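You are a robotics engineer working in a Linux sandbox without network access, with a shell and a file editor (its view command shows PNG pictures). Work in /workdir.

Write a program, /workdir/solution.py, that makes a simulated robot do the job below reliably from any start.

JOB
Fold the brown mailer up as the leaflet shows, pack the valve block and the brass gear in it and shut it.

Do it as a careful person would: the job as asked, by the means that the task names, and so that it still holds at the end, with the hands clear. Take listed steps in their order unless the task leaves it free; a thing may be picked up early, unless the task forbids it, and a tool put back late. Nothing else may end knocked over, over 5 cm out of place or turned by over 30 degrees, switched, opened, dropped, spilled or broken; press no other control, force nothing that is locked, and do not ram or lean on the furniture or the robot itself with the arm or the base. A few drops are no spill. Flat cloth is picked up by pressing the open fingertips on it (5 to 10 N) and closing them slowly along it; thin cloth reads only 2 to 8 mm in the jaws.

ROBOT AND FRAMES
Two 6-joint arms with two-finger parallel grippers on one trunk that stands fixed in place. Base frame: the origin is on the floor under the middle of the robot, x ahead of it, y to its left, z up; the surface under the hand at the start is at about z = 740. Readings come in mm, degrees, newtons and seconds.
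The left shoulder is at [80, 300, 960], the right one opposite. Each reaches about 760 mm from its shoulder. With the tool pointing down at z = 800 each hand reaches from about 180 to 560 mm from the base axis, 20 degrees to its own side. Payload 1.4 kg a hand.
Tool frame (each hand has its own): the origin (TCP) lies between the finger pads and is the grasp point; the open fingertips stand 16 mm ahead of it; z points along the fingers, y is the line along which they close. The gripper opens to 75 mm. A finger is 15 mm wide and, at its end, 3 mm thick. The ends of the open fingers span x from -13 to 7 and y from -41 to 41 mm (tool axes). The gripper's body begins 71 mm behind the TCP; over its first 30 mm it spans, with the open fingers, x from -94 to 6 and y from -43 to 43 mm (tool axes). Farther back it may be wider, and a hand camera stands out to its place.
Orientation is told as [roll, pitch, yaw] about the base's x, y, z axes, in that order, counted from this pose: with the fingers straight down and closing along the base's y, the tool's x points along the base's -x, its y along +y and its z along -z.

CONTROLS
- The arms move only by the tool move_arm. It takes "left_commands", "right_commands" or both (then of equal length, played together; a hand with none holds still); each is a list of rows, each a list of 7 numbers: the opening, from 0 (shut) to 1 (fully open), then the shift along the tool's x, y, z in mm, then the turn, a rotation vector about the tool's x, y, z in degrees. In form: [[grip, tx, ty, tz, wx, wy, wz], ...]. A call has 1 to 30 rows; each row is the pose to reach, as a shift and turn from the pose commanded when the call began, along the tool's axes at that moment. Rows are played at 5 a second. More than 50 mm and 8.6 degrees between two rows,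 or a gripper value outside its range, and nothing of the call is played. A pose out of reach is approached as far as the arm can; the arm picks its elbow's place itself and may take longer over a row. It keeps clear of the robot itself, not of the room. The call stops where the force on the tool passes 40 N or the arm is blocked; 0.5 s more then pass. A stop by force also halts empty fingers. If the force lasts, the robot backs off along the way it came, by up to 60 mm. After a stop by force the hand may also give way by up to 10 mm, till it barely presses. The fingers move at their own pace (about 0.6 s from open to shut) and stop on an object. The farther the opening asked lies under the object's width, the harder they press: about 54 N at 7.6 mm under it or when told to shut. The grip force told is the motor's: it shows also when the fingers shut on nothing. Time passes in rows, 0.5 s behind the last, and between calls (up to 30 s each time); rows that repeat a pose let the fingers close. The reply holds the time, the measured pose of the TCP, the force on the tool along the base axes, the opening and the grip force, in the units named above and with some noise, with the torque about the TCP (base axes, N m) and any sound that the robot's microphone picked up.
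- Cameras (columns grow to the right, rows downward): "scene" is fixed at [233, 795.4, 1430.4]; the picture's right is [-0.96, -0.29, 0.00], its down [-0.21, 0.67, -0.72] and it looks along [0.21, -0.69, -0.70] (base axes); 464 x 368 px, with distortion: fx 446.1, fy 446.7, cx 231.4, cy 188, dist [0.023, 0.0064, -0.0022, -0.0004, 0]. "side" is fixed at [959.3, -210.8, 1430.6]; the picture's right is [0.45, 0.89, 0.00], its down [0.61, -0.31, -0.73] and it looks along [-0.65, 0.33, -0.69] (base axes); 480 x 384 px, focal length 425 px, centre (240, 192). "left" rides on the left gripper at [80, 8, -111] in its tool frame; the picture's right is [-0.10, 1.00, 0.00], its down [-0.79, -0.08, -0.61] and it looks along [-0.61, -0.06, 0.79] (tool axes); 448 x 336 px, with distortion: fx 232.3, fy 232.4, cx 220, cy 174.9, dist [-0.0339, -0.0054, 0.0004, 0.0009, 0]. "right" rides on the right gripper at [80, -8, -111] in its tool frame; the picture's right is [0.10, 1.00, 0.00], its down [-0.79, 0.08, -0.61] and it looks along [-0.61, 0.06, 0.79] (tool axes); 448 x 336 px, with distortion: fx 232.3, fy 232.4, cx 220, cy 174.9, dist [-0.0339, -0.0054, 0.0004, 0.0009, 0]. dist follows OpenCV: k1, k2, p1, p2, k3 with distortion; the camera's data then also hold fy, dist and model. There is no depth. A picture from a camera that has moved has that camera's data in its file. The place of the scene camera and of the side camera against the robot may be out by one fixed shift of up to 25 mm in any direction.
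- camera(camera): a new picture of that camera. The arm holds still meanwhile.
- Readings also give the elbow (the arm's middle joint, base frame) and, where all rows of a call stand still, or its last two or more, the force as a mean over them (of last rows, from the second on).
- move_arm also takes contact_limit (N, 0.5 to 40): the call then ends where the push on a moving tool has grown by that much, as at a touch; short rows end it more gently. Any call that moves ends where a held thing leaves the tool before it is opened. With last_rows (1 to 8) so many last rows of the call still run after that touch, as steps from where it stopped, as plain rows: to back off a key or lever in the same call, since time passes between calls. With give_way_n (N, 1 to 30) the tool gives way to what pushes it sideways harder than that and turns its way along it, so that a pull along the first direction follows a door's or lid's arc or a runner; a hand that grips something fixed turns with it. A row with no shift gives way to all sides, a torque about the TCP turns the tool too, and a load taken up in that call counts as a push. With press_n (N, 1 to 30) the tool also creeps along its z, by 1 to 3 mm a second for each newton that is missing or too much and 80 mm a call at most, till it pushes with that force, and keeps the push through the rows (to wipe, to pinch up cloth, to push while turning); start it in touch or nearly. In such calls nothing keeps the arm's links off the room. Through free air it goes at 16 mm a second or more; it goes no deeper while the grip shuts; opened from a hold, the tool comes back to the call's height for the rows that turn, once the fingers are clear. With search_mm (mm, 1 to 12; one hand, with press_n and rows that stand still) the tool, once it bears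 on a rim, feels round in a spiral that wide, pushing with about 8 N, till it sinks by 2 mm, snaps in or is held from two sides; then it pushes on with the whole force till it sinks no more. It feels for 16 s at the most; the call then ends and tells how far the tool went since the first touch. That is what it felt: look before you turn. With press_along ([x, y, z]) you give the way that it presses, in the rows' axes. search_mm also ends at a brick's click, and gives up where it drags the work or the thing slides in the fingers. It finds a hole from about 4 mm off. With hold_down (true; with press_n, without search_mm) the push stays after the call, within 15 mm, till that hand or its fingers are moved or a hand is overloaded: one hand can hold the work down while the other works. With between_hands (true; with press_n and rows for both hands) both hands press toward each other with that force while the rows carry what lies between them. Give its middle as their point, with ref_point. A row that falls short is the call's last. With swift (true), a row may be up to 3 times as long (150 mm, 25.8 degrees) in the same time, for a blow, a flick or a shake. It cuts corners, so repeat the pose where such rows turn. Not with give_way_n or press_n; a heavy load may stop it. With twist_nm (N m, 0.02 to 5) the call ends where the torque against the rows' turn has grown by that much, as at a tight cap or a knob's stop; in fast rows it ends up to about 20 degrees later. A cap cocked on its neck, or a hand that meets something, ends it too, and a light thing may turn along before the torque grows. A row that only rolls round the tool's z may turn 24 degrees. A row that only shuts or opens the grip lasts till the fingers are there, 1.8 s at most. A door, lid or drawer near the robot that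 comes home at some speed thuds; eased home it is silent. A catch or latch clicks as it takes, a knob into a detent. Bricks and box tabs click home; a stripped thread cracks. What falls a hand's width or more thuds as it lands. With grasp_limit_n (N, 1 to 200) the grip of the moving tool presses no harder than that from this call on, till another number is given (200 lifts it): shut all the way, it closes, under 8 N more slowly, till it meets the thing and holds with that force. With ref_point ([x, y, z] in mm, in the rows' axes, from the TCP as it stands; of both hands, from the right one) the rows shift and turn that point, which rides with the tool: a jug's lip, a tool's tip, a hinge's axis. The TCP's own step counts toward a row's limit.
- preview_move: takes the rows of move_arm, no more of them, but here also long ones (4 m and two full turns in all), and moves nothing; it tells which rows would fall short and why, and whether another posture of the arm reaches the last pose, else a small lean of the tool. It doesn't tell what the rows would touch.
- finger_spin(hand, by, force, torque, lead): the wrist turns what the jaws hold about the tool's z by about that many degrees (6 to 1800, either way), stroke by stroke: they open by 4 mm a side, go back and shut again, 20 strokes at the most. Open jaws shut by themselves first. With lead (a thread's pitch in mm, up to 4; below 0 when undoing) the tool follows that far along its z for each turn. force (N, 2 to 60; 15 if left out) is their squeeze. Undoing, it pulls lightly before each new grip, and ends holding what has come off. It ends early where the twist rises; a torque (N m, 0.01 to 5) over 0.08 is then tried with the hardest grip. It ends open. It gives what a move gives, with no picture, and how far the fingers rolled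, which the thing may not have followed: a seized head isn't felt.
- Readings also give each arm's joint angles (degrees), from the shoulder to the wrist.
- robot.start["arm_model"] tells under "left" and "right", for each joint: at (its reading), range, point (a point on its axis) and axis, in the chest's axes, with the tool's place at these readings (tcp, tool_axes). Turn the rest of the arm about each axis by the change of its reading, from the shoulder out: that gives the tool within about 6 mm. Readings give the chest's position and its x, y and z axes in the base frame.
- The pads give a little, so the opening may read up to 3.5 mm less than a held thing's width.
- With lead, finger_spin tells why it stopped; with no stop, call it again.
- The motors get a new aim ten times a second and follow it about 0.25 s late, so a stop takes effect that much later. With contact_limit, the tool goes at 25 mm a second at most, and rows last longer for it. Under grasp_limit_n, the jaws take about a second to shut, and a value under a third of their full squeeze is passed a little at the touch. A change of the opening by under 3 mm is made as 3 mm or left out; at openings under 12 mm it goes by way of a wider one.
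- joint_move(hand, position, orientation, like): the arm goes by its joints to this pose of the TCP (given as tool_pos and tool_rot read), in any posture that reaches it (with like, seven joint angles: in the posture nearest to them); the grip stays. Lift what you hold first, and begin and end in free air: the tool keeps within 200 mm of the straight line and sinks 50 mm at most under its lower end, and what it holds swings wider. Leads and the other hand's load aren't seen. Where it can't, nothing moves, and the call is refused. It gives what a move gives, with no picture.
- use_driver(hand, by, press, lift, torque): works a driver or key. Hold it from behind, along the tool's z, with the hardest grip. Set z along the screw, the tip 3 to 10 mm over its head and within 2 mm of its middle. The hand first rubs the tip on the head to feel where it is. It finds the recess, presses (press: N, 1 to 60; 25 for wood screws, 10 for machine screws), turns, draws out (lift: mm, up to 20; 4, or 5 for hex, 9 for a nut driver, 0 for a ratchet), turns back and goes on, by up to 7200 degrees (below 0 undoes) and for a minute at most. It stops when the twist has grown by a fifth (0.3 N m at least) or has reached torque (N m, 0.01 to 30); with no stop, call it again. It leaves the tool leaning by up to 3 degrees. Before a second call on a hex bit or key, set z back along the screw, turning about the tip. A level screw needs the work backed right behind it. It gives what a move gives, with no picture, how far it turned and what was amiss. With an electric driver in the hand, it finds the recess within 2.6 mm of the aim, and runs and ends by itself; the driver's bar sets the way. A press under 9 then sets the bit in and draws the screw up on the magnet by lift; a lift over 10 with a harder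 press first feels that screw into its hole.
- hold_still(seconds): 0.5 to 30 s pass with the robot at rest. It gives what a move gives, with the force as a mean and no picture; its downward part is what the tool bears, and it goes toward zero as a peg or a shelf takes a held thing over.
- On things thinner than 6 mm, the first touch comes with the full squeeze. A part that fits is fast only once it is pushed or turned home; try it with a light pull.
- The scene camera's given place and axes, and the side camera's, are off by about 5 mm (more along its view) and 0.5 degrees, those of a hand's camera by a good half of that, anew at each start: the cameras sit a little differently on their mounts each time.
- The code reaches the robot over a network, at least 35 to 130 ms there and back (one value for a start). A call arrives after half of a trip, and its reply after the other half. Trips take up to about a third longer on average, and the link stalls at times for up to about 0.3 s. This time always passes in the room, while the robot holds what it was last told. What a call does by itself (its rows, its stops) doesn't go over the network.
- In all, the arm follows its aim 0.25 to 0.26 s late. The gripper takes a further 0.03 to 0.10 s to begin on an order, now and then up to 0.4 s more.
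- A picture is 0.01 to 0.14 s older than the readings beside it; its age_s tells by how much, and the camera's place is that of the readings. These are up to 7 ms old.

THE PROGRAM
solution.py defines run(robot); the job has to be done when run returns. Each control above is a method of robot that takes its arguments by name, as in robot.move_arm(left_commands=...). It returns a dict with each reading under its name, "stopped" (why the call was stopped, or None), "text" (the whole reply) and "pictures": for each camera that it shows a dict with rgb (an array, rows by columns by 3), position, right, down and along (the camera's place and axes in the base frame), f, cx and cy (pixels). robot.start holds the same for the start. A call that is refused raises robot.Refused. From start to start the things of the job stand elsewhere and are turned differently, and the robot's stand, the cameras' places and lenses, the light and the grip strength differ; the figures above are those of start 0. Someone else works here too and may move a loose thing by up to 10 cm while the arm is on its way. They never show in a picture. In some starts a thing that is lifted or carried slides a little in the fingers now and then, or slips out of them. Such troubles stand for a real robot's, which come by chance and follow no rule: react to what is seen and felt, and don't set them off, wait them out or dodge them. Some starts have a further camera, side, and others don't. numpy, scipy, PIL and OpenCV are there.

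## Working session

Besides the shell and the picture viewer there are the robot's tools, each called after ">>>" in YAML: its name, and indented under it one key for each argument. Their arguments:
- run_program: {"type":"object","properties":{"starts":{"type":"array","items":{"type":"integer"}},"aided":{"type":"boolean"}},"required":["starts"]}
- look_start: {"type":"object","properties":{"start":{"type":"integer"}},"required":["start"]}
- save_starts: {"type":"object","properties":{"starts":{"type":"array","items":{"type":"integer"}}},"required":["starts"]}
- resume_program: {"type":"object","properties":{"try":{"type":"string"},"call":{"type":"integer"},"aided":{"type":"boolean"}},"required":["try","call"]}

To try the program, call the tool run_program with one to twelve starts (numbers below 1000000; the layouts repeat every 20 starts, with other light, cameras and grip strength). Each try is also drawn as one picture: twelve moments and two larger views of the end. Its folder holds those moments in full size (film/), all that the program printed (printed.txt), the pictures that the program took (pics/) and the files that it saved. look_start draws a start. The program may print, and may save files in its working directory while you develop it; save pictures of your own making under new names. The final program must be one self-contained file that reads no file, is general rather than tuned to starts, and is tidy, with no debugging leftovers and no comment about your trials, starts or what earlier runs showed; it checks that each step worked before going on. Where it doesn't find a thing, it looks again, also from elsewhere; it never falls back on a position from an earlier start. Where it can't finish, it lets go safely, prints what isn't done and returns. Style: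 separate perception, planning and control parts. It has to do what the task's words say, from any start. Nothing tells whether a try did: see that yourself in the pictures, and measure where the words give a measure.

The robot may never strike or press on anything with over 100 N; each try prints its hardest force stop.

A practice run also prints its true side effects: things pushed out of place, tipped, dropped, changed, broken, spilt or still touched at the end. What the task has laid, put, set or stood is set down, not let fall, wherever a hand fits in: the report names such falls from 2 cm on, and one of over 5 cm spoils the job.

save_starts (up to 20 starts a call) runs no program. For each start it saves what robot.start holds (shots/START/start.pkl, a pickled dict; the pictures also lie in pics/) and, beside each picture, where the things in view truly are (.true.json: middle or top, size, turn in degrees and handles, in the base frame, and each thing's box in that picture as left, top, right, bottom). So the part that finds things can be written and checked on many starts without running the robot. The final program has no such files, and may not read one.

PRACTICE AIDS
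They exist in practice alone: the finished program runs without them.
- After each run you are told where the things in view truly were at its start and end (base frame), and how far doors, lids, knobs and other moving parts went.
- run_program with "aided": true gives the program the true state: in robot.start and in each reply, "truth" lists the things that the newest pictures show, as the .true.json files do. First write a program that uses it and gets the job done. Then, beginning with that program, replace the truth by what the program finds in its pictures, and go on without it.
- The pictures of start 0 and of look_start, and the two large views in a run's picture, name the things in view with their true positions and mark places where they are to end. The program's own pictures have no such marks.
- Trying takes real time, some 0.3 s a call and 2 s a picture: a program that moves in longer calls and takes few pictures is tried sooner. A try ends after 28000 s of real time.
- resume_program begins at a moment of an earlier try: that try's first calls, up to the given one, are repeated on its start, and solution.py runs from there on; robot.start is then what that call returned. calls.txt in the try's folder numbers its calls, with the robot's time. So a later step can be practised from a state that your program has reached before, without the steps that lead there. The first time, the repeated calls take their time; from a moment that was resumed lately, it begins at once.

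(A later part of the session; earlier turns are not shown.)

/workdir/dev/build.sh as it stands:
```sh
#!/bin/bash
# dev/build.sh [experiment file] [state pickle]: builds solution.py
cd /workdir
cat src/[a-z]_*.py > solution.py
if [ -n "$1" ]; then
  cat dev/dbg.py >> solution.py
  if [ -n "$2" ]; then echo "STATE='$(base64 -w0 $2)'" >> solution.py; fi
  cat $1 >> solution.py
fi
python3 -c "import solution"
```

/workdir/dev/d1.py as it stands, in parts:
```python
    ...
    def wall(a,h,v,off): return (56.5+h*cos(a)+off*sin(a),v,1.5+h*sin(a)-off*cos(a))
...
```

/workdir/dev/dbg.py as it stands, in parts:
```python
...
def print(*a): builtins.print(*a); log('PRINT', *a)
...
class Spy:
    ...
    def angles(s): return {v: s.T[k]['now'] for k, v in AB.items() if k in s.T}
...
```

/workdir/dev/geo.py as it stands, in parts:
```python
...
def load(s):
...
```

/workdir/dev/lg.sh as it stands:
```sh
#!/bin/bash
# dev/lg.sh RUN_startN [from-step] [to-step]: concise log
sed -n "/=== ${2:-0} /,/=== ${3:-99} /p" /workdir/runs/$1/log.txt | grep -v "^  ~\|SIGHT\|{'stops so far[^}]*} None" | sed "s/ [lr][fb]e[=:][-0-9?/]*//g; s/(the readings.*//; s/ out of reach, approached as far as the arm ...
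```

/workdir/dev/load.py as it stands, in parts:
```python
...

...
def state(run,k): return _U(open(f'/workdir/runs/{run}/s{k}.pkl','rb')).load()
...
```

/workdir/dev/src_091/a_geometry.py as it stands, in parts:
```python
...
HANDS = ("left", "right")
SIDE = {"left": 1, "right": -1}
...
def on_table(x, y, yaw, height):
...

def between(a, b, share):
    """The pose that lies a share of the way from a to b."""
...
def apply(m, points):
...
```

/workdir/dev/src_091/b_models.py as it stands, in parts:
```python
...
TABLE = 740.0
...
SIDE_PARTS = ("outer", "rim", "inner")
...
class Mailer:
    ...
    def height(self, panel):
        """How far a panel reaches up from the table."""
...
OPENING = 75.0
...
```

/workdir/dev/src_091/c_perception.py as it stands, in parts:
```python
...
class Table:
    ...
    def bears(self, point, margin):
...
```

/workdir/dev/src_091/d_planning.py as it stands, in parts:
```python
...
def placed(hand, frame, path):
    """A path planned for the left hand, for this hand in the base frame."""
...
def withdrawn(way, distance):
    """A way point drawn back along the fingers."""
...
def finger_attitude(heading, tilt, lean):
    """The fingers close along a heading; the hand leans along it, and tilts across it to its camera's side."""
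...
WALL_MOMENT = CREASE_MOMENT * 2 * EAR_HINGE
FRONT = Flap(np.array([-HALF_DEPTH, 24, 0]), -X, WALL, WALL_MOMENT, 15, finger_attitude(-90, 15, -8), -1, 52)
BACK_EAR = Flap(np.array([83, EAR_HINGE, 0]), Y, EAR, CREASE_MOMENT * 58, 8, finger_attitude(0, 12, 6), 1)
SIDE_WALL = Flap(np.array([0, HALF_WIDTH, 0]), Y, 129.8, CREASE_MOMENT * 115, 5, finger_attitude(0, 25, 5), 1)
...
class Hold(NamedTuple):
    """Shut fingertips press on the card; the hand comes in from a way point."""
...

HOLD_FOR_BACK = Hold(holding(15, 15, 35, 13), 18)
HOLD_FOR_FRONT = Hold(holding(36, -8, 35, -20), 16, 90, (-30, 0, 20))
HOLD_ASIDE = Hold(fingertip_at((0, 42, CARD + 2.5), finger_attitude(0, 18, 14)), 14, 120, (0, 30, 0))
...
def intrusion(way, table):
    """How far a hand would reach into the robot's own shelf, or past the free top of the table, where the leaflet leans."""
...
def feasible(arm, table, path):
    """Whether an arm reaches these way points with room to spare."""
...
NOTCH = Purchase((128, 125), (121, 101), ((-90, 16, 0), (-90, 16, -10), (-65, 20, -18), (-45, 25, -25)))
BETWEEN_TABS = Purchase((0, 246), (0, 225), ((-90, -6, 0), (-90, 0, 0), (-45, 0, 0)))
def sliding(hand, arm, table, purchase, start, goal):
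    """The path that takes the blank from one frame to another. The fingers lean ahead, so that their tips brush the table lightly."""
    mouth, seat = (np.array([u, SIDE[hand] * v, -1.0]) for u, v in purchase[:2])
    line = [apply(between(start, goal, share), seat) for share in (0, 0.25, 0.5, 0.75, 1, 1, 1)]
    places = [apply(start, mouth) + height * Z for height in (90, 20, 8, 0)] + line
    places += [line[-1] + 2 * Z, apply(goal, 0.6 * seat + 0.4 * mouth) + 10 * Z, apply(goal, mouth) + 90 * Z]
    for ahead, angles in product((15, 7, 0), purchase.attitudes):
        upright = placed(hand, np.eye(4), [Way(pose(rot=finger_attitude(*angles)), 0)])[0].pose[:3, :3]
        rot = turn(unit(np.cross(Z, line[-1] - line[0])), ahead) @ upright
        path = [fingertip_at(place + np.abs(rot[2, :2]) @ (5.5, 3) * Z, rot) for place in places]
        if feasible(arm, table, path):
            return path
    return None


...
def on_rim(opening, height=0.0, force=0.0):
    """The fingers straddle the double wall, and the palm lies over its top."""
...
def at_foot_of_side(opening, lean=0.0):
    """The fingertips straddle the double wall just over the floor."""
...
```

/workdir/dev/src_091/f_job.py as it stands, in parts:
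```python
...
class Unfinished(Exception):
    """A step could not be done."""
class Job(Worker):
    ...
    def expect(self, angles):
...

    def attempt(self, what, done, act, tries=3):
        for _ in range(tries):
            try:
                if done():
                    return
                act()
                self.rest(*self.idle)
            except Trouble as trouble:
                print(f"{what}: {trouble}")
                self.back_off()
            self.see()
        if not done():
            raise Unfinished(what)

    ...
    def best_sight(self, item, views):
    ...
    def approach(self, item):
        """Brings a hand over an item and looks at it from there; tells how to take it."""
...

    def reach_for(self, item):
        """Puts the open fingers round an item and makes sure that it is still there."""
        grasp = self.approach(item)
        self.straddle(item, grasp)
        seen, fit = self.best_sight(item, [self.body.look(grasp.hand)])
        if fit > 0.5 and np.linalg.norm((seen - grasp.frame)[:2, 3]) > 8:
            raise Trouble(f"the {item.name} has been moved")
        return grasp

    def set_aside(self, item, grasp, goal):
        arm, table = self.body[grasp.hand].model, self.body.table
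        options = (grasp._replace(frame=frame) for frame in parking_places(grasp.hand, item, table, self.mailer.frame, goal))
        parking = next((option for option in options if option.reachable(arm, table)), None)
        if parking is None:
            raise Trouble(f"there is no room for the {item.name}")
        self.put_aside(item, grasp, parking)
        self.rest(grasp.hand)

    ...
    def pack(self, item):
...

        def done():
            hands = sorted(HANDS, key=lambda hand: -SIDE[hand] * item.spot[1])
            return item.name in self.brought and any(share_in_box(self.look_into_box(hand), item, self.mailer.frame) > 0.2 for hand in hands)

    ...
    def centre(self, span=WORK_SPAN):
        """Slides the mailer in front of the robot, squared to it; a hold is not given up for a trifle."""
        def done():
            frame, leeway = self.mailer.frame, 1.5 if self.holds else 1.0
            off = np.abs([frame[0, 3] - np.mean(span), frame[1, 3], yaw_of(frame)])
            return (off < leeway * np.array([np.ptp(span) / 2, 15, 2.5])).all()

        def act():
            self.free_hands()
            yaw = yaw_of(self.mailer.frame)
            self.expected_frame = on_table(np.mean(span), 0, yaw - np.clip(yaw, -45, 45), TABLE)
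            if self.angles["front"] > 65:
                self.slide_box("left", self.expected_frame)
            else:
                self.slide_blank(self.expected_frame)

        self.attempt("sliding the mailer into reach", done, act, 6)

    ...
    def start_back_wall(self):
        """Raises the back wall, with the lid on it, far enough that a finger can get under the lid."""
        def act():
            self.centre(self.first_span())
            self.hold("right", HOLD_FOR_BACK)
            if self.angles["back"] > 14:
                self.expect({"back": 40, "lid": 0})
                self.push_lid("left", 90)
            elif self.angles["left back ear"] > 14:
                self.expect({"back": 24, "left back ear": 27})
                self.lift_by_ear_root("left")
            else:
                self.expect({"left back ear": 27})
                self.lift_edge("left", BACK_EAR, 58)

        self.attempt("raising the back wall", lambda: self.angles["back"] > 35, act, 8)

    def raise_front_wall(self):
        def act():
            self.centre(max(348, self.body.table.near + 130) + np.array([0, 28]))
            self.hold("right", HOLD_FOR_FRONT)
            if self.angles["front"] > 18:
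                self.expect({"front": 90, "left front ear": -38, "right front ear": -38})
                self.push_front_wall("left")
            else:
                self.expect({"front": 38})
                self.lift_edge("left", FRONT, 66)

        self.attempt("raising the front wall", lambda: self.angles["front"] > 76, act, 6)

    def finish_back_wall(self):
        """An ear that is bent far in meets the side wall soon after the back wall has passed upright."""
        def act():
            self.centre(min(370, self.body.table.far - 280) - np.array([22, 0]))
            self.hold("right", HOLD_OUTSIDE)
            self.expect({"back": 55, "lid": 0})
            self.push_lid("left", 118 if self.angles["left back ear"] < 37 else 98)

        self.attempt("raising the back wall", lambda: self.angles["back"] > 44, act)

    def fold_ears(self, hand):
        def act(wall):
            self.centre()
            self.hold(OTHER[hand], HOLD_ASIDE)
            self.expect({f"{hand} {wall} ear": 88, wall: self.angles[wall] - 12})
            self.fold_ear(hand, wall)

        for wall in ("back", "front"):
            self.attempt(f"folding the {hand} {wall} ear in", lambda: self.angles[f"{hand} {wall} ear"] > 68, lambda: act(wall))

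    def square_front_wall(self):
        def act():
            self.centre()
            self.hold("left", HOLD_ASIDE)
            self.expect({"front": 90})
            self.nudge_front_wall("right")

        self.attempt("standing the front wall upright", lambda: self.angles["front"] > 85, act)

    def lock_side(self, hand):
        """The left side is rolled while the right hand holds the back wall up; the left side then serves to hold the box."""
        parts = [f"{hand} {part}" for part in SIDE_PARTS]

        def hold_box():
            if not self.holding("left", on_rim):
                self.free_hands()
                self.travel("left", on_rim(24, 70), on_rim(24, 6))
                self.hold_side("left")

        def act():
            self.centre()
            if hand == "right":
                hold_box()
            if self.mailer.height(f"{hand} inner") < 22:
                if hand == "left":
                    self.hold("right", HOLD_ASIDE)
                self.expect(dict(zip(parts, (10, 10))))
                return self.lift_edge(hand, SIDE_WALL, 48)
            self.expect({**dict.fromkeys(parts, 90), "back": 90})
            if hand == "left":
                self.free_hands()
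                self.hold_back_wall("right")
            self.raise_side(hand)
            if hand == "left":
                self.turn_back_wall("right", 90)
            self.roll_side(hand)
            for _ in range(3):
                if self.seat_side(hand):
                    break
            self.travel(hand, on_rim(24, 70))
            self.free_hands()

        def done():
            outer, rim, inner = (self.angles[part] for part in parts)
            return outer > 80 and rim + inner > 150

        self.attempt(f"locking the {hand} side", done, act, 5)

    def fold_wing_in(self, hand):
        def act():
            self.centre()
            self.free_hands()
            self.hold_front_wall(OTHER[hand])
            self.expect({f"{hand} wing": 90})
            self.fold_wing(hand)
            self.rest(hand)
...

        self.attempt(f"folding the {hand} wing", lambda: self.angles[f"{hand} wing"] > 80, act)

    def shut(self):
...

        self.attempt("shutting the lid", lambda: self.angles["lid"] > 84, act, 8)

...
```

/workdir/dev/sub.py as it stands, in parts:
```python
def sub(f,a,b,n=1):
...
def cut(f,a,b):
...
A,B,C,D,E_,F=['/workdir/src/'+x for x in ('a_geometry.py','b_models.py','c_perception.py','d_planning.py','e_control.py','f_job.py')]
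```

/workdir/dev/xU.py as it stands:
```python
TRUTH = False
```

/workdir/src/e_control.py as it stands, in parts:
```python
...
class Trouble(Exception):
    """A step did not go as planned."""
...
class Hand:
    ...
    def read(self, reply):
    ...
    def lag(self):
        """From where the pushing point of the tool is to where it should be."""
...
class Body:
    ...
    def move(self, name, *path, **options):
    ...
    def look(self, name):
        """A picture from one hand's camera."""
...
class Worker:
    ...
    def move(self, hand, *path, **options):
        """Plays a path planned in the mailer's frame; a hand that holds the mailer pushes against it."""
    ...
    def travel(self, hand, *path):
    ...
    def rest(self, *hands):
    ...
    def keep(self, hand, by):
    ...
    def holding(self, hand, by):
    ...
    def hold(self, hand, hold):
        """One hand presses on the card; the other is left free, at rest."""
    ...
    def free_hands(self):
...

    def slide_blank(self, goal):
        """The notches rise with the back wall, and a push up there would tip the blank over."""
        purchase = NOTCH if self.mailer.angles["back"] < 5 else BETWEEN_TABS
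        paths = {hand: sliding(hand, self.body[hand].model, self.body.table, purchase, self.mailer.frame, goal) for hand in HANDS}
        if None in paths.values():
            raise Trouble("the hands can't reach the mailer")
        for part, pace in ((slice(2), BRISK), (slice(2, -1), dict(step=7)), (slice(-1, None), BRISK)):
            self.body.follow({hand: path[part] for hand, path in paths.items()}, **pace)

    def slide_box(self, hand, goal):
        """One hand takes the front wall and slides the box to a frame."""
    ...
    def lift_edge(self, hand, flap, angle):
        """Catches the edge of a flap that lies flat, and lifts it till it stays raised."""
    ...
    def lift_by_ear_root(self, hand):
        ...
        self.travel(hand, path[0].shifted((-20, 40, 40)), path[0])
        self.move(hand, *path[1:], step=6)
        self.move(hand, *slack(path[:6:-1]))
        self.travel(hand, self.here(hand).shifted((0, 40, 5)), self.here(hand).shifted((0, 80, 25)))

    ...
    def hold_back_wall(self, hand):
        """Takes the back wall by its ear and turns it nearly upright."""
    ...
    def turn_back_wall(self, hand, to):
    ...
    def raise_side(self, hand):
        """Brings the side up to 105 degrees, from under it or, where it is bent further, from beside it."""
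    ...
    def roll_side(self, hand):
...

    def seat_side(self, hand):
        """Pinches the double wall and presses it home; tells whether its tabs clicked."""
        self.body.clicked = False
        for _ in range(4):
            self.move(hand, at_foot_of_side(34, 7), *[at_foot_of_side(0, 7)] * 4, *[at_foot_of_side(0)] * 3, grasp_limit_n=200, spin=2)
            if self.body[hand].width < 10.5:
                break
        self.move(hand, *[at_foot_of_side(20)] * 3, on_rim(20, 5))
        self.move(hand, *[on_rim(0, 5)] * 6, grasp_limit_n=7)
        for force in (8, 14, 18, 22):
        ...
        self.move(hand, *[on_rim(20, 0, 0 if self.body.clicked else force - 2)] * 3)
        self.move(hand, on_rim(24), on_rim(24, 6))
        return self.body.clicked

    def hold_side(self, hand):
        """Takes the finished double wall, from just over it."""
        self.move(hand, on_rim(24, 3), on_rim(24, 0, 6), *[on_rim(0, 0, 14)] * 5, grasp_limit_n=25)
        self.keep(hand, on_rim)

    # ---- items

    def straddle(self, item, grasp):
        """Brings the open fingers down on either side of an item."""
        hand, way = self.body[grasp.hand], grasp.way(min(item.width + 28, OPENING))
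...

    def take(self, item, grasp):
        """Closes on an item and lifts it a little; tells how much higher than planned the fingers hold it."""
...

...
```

```bash
cd /workdir && for s in 2 3; do echo "--- $s"; W=170 dev/lg.sh 091_start$s 8 10; done; for s in 0 1 6 8 9 13 14 16 19; do echo -n "$s: "; dev/lg.sh 091_start$s 8 10 | grep -c click | tr '\n' ' '; grep -c seat_side runs/091_start$s/trace.txt | tr '\n' ' '; grep roll_side runs/091_start$s/trace.txt | head -4 | sed 's/|.*//' | grep -o "F=[0-9]*" | tr '\n' ' '; echo; done
```

```text
--- 2
=== 8 left side call 285 t=640
#303 t=684 SEE15 376.2 -1.8 y0.0 t0 F=92 B=43 lo=12 lr=12? | err [-0.1  3.3  0.1] 0.69 5s
  #317 EXTRA act:1979>roll_side:1538 {} stopped in row 5 (left hand):  at 40 N 
PRINT locking the left side: stopped in row 5 (left hand):  at 40 N 
#335 t=766 SEE16 385.4 -7.4 y-2.6 t0 F=92? B=58? lo=49 lr=43 li=7 | err [ 0.  -1.1 -0.3] lr:23/43 li:34/7 0.65 22s
#350 t=792 SEE17 371.6 -2.0 y-1.3 t0 F=91? B=56? lo=48 lr=43 li=7 | err [-0.2 -1.  -0.1] lr:17/43 li:39/7 0.65 2s
  #370 EXTRA act:1981>seat_side:1553 {} stopped in row 2 (left hand):  at 47 N 
PRINT locking the left side: stopped in row 2 (left hand):  at 47 N 
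#388 t=888 SEE18 378.6 -0.8 y-5.5 t0 F=83? B=83? lo=90 lr=76 li=103 lw=30 | err [-0.1  0.5 -0.2] F:92/83 lw:1/30 lr:62/76 li:112/103 0.56 24s
=== 9 right side call 388 t=888
#403 t=913 SEE19 376.4 -1.6 y-0.3 t0 F=91? B=83? lo=90 lr=76 li=103 lw=30 | err [-0.4  1.6  0. ] lw:1/30 lr:62/76 li:110/103 0.64 2s
  #405 EXTRA hold_box:1961>hold_side:1559 {'heard': 'click, click'} None
#418 t=953 SEE20 383.6 -1.0 y3.4 t0 F=89 B=87 lo=90 lr=90 li=90 lw=26 rr=15? ri=-2? | err [ 0.5 -1.3 -0.4] lw:1/26 lr:64/90 li:113/90 0.66 6s
#431 t=988 SEE21 382.4 -1.8 y2.6 t0 F=89 B=87 lo=90 lr=90 li=90 lw=26 rr=15? | err [ 0.3 -0.6 -0.5] lw:1/26 lr:59/90 li:108/90 0.66 7s
#477 t=1102 SEE22 378.8 8.4 y-1.1 t0 F=88? B=91? lo=90 lr=89 li=90 lw=22 rr=16 | err [-0.6  2.6 -0.1] lw:1/22 lr:66/89 li:101/90 ro:8/1 rr:-1/16 0.63 26s
#492 t=1142 SEE23 392.8 14.0 y3.0 t0 F=88 B=90 lo=90 lr=90 li=90 lw=22 ro=12? rr=18? | err [-0.1 -0.6 -0.2] lw:1/22 lr:64/90 li:100/90 0.61 6s
  #502 EXTRA act:1981>seat_side:1550 {'heard': 'click, click'} None
#520 t=1220 SEE24 392.0 13.8 y0.9 t0 lw=22 | err [-1.2  2.4 -0.6] lw:1/22 lr:63/89 li:97/90 rr:94/90 ri:97/90 0.65 25s
=== 10 gear call 520 t=1220
--- 3
=== 8 left side call 329 t=688
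#347 t=731 SEE16 382.4 -4.0 y0.2 t0 F=92 B=44 lo=16 lr=5? | err [-0.9  3.1 -0.2] 0.68 6s
  #361 EXTRA act:1979>roll_side:1538 {} stopped in row 6 (left hand):  at 43 N 
PRINT locking the left side: stopped in row 6 (left hand):  at 43 N 
#379 t=811 SEE17 383.4 -12.0 y-0.9 t0 F=91? B=57? lo=49 lr=50 li=17 | err [-0.7 -0.5 -0.2] lr:59/50 li:11/17 0.67 23s
  #390 EXTRA act:1979>roll_side:1538 {} stopped in row 9 (left hand): the held thing left the tool; the commanded pose is now the measured one
  #395 EXTRA act:1981>seat_side:1544 {} stopped in row 12 (left hand): the held thing left the tool; the commanded pose is now the measured one
  #421 EXTRA act:1981>seat_side:1553 {} stopped in row 2 (left hand):  at 52 N 
PRINT locking the left side: stopped in row 2 (left hand):  at 52 N 
#439 t=950 SEE18 388.2 -12.4 y-6.7 t0 F=92? B=56? L=-13? lo=12 lr=67 li=49 lw=30 | err [10.2  1.3 -3.5] F:98/92 B:63/56 L:7/-13 lw:2/30 lr:59/67 li:86/49 0.29 26s
#460 t=1001 SEE19 388.2 -12.4 y-6.7 t0 F=92? B=56? L=-13? lo=12 lr=67 li=49 lw=30 | err [ 37.5  -1.8 -11.3] B:69/56 lw:2/30 lo:75/12 li:26/49 0.17 47s
PRINT STOPPED 8 the mailer was lost from sight
PRINT 388.2 -12.4 y-6.7 t0 F=92? B=56? L=-13? lo=12 lr=67 li=49 lw=30
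0: 2 18 F=4 F=9 F=9 F=2 
1: 2 18 F=4 F=18 F=27 F=12 
6: 2 18 F=4 F=19 F=27 F=8 
8: 2 17 F=4 F=3 F=4 F=11 
9: 2 18 F=4 F=20 F=26 F=5 
13: 2 18 F=5 F=23 F=26 F=12 
14: 2 18 F=4 F=5 F=5 F=10 
16: 2 18 F=3 F=5 F=5 F=10 
19: 2 18 F=3 F=4 F=5 F=7 
```

```bash
cd /workdir && cat > /tmp/t.py <<'E'
exec(open('/workdir/dev/load.py').read())
job=state('085_start19',3)['job']
for u,tilt,lean in ((15,35,13),(15,35,16),(15,35,19),(15,35,22),(25,35,19),(25,35,22),(30,35,25),(15,45,13),(15,25,16)):
    h=Hold(holding(u,15,tilt,lean),18)
    print(u,tilt,lean,[(x,int(max(intrusion(w,None) for w in placed('right',on_table(x,0,0,TABLE),[h.way,withdrawn(h.way,45),h.entry]))),feasible(job.body['right'].model,None,placed('right',on_table(x,0,0,TABLE),[h.way,h.entry]))) for x in (262,275,300,335)])
E
python3 /tmp/t.py; grep -rl "leant" runs/091_start*/ | head; grep -rh "leant" runs/091_start*/*.txt | head -20 | cut -c1-250; sed -n '/def links/,/^$/p' src/b_models.py
```

```text
15 35 13 [(262, -24, True), (275, -33, True), (300, -54, True), (335, -86, True)]
15 35 16 [(262, -17, True), (275, -26, True), (300, -48, True), (335, -76, True)]
15 35 19 [(262, -10, True), (275, -20, True), (300, -43, True), (335, -67, True)]
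15 35 22 [(262, -4, False), (275, -15, True), (300, -35, True), (335, -58, True)]
25 35 19 [(262, -20, True), (275, -28, True), (300, -46, True), (335, -77, True)]
25 35 22 [(262, -14, True), (275, -20, True), (300, -38, True), (335, -68, True)]
30 35 25 [(262, -10, True), (275, -18, True), (300, -35, True), (335, -65, True)]
15 45 13 [(262, -24, True), (275, -35, True), (300, -55, True), (335, -83, True)]
15 25 16 [(262, -18, True), (275, -27, True), (300, -46, True), (335, -76, True)]
runs/091_start0/log.txt
runs/091_start1/log.txt
runs/091_start13/log.txt
runs/091_start14/log.txt
runs/091_start16/log.txt
runs/091_start19/log.txt
runs/091_start2/log.txt
runs/091_start6/log.txt
runs/091_start9/log.txt
  #120 EXTRA act:1901>push_lid:1473 {'the right forearm leant on something, up to 5 N': ''} None
  #121 EXTRA act:1901>push_lid:1474 {'the right forearm leant on something, up to 5 N': ''} None
  #491 EXTRA act:1998>fold_wing:1623 {'the left forearm leant on something, up to 6 N': ''} None
  #151 EXTRA act:1901>push_lid:1473 {'the right forearm leant on something, up to 5 N': ''} None
  #152 EXTRA act:1901>push_lid:1474 {'the right forearm leant on something, up to 5 N': ''} None
  #126 EXTRA act:1901>push_lid:1473 {'the right forearm leant on something, up to 5 N': ''} None
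  #178 EXTRA act:1901>push_lid:1473 {'the right forearm leant on something, up to 5 N': ''} None
  #179 EXTRA act:1901>push_lid:1474 {'the right forearm leant on something, up to 4 N': ''} None
  #191 EXTRA act:1901>push_lid:1473 {'the right forearm leant on something, up to 4 N': ''} None
  #107 EXTRA act:1901>push_lid:1473 {'the right forearm leant on something, up to 4 N': ''} None
  #108 EXTRA act:1901>push_lid:1474 {'the right forearm leant on something, up to 4 N': ''} None
  #106 EXTRA act:1901>push_lid:1473 {'the right forearm leant on something, up to 5 N': ''} None
  #107 EXTRA act:1901>push_lid:1474 {'the right forearm leant on something, up to 5 N': ''} None
  #125 EXTRA act:1901>push_lid:1473 {'the right forearm leant on something, up to 4 N': ''} None
  #126 EXTRA act:1901>push_lid:1474 {'the right forearm leant on something, up to 4 N': ''} None
  #164 EXTRA act:1901>push_lid:1473 {'the right forearm leant on something, up to 5 N': ''} None
  #165 EXTRA act:1901>push_lid:1474 {'the right forearm leant on something, up to 5 N': ''} None
    def links(self, joints):
        """Convex pieces that hold the arm's links and its camera."""
        tool, points, _ = self.chain(joints)
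        ball = 42 * np.vstack([np.eye(3), -np.eye(3), _cuboid(*[(-0.65, 0.65)] * 3)])
        return [apply(tool, CAMERA_STICK)] + [np.vstack([a + ball, b + ball]) for a, b in zip(points[1:], points[2:])]
```

```bash
cd /workdir && cp -r src dev/src_094 && cat > /tmp/e.py <<'E'
exec(open('dev/sub.py').read())
sub(D,'WALL_MOMENT, 15, finger_attitude(-90, 15, -8), -1, 52)','WALL_MOMENT, 14, finger_attitude(-90, 3, -4.5), -1, 56)')
sub(D,'CREASE_MOMENT * 58, 8, finger_attitude(0, 12, 6), 1)','CREASE_MOMENT * 58, 6.5, finger_attitude(0, 8, 6), 1)')
sub(D,'holding(15, 15, 35, 13)','holding(15, 15, 35, 19)')
sub(D,cut(D,'    mouth, seat = (np.array([u, SIDE','    for ahead, angles in product'),'''    mouth, seat = (np.array([u, SIDE[hand] * v, -3.5]) for u, v in purchase[:2])
    line = [apply(between(start, goal, share), seat) for share in (0, 0.25, 0.5, 0.75, 1)]
    places = [apply(start, mouth) + height * Z for height in (90, 22, 10, 0)] + line + [line[-1] + height * Z for height in (1, 2, 3, 4, 5)]
    places += [apply(goal, 0.6 * seat + 0.4 * mouth) + 12 * Z, apply(goal, mouth) + 90 * Z]
    if not all(table.bears(place, 8) for place in places):
        return None
''')
sub(E_,cut(E_,'    def slide_blank','        for part, pace in'),'''    def slide_blank(self, goal):
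        """The tabs give the better purchase, but may lie near the items. The notches rise with the back wall."""
        purchases = [BETWEEN_TABS] + [NOTCH] * (self.mailer.angles["back"] < 5)
        for purchase in purchases[::1 if abs(self.mailer.frame[1, 3]) < 80 else -1]:
            paths = {hand: sliding(hand, self.body[hand].model, self.body.table, purchase, self.mailer.frame, goal) for hand in HANDS}
            if None not in paths.values():
                break
        else:
            raise Trouble("the hands can't reach the mailer")
''')
sub(E_,'[NOTCH] * (self.mailer.angles["back"] < 5)','([NOTCH] if self.mailer.angles["back"] < 5 else [])')
sub(E_,'''        self.move(hand, *path[1:], step=6)
''','''        self.move(hand, *path[1:3], step=6)
        self.move(hand, *path[3:], step=6)
''')
sub(E_,cut(E_,'    def seat_side','        self.move(hand, *[at_foot_of_side(20)] * 3'),'''    def seat_side(self, hand):
        """Pinches the double wall and presses it down till its tabs click."""
        for _ in range(4):
            self.move(hand, at_foot_of_side(34, 7), *[at_foot_of_side(0, 7)] * 4, *[at_foot_of_side(0)] * 3, grasp_limit_n=200, spin=2)
            if self.body[hand].width < 10.5:
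                break
        if self.body[hand].width < 6.5:
            raise Trouble("the inner wall is not between the fingers")
''')
sub(E_,'''        self.move(hand, on_rim(24), on_rim(24, 6))
        return self.body.clicked
''','''        self.move(hand, on_rim(24), on_rim(24, 6))
''')
sub(E_,cut(E_,'    def straddle','    def take'),'')
sub(F,cut(F,'    def reach_for','    def set_aside'),'''    def reach_for(self, item):
        """Brings the open fingers down on either side of an item, making sure on the way that it is still there."""
        grasp = self.approach(item)
        hand, way = grasp.hand, grasp.way(min(item.width + 28, OPENING))
        for stage, pace in ((withdrawn(way, 35), dict(step=25)), (way, dict(step=6, contact_limit=18))):
            self.body.move(hand, stage, stage, **pace)
            seen, fit = self.best_sight(item, [self.body.look(hand)])
            if fit > 0.5 and np.linalg.norm((seen - grasp.frame)[:2, 3]) > 8:
                raise Trouble(f"the {item.name} has been moved")
        if self.body[hand].lag[2] < -7:
            raise Trouble(f"a finger came down on the {item.name}")
        return grasp

''')
sub(F,'''    def attempt(self, what, done, act, tries=3):
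''','''    def attempt(self, what, done, act, tries=3, passable=None):
        """Acts and looks till a step is done; when the tries are used up, a passable result will do."""
''')
sub(F,'''        if not done():
            raise Unfinished(what)''','''        if not (passable or done)():
            raise Unfinished(what)

    def fold(self, what, crease, act, good, passable, tries=3):
        """Works on a crease till it rests beyond an angle."""
        self.attempt(what, lambda: self.angles[crease] > good, act, tries, lambda: self.angles[crease] > passable)''')
sub(F,'''        def done():
            frame, leeway = self.mailer.frame, 1.5 if self.holds else 1.0
''','''        def within(leeway):
            frame = self.mailer.frame
''')
sub(F,'"sliding the mailer into reach", done, act, 6)','"sliding the mailer into reach", lambda: within(1.5 if self.holds else 1), act, 7, lambda: within(2))')
sub(F,'self.attempt("raising the back wall", lambda: self.angles["back"] > 35, act, 8)','self.fold("raising the back wall", "back", act, 35, 28, 10)')
sub(F,'BACK_EAR, 58)','BACK_EAR, 52)')
sub(F,'FRONT, 66)','FRONT, 58)')
sub(F,'self.expect({"front": 38})','self.expect({"front": 32})')
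sub(F,'self.attempt("raising the front wall", lambda: self.angles["front"] > 76, act, 6)','self.fold("raising the front wall", "front", act, 76, 68, 10)')
sub(F,'self.attempt("raising the back wall", lambda: self.angles["back"] > 44, act)','self.fold("raising the back wall", "back", act, 44, 38)')
sub(F,'self.attempt(f"folding the {hand} {wall} ear in", lambda: self.angles[f"{hand} {wall} ear"] > 68, lambda: act(wall))','self.fold(f"folding the {hand} {wall} ear in", f"{hand} {wall} ear", lambda: act(wall), 68, 55, 4)')
sub(F,'self.attempt("standing the front wall upright", lambda: self.angles["front"] > 85, act)','self.fold("standing the front wall upright", "front", act, 85, 80)')
sub(F,'self.attempt(f"folding the {hand} wing", lambda: self.angles[f"{hand} wing"] > 80, act)','self.fold(f"folding the {hand} wing", f"{hand} wing", act, 80, 72, 4)')
sub(F,'self.attempt("shutting the lid", lambda: self.angles["lid"] > 84, act, 8)','self.fold("shutting the lid", "lid", act, 84, 84, 8)')
sub(F,cut(F,'    def lock_side','    def fold_wing_in'),'''    def lock_side(self, hand):
        """The left side is rolled while the right hand holds the back wall up; the left side then serves to hold the box."""
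        parts = [f"{hand} {part}" for part in SIDE_PARTS]

        def rolled():
            outer, rim, inner = (self.angles[part] for part in parts)
            return outer > 80 and rim + inner > 150

        def lift():
            if hand == "left":
                self.hold("right", HOLD_ASIDE)
            self.expect(dict(zip(parts, (10, 10))))
            self.lift_edge(hand, SIDE_WALL, 48)

        def roll():
            if hand == "left":
                self.free_hands()
                self.hold_back_wall("right")
            self.raise_side(hand)
            if hand == "left":
                self.turn_back_wall("right", 90)
            self.roll_side(hand)

        def act():
            self.centre()
            if hand == "right":
                self.hold_side("left")
            if self.mailer.height(f"{hand} inner") < 22:
                return lift()
            self.expect({**dict.fromkeys(parts, 90), "back": 90})
            if rolled():
                self.travel(hand, on_rim(34, 70), on_rim(34, 6))
            else:
                roll()
            for _ in range(2):
                self.seat_side(hand)
                if self.body.clicked:
                    break
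            self.travel(hand, on_rim(24, 70))
            self.free_hands()

        self.body.clicked = False
        self.attempt(f"locking the {hand} side", lambda: rolled() and self.body.clicked, act, 6, rolled)

''')
sub(E_,cut(E_,'    def hold_side','    # ---- items'),'''    def hold_side(self, hand):
        """One hand takes the finished double wall; the other is left free, at rest."""
        if not self.holding(hand, on_rim):
            self.free_hands()
            self.travel(hand, on_rim(24, 70), on_rim(24, 6))
            self.move(hand, on_rim(24, 3), on_rim(24, 0, 6), *[on_rim(0, 0, 14)] * 5, grasp_limit_n=25)
            self.keep(hand, on_rim)

''')
E
python3 /tmp/e.py && grep -n "def height" -A4 src/b_models.py; grep -n "def bears" -A6 src/c_perception.py; grep -h "seat_side" runs/091_start*/trace.txt | grep "at=0,9[0-9],\(9\|10\)\|at=-0,-\?9[0-9],\(9\|10\)\|at=0,-9[0-9],\(9\|10\)" | sed 's/|.*//' | grep -o "w=[0-9]*" | sort | uniq -c
```

```text
86:    def height(self, panel):
87-        """How far a panel reaches up from the table."""
88-        return self.outlines()[panel][:, 2].max() - TABLE
89-
90-
228:    def bears(self, point, margin):
229-        return point[0] > self.near + margin and self.sides[0] + margin < point[1] < self.sides[1] - margin
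230-
231-
232-def _coloured(view, item, least):
233-    return (cv2.GaussianBlur(view.tint, (0, 0), 0.7) @ np.float32(item.hue) > least) & (view.hidden == 0)
234-
      1 w=11
      7 w=2
      1 w=23
      2 w=32
     14 w=8
      6 w=9
```

```bash
cd /workdir && sed -i 's/self.body\[hand\].width < 6.5:/self.body[hand].width < 5.5:/' src/e_control.py && dev/build.sh dev/xU.py
```

```text
(no output)
```

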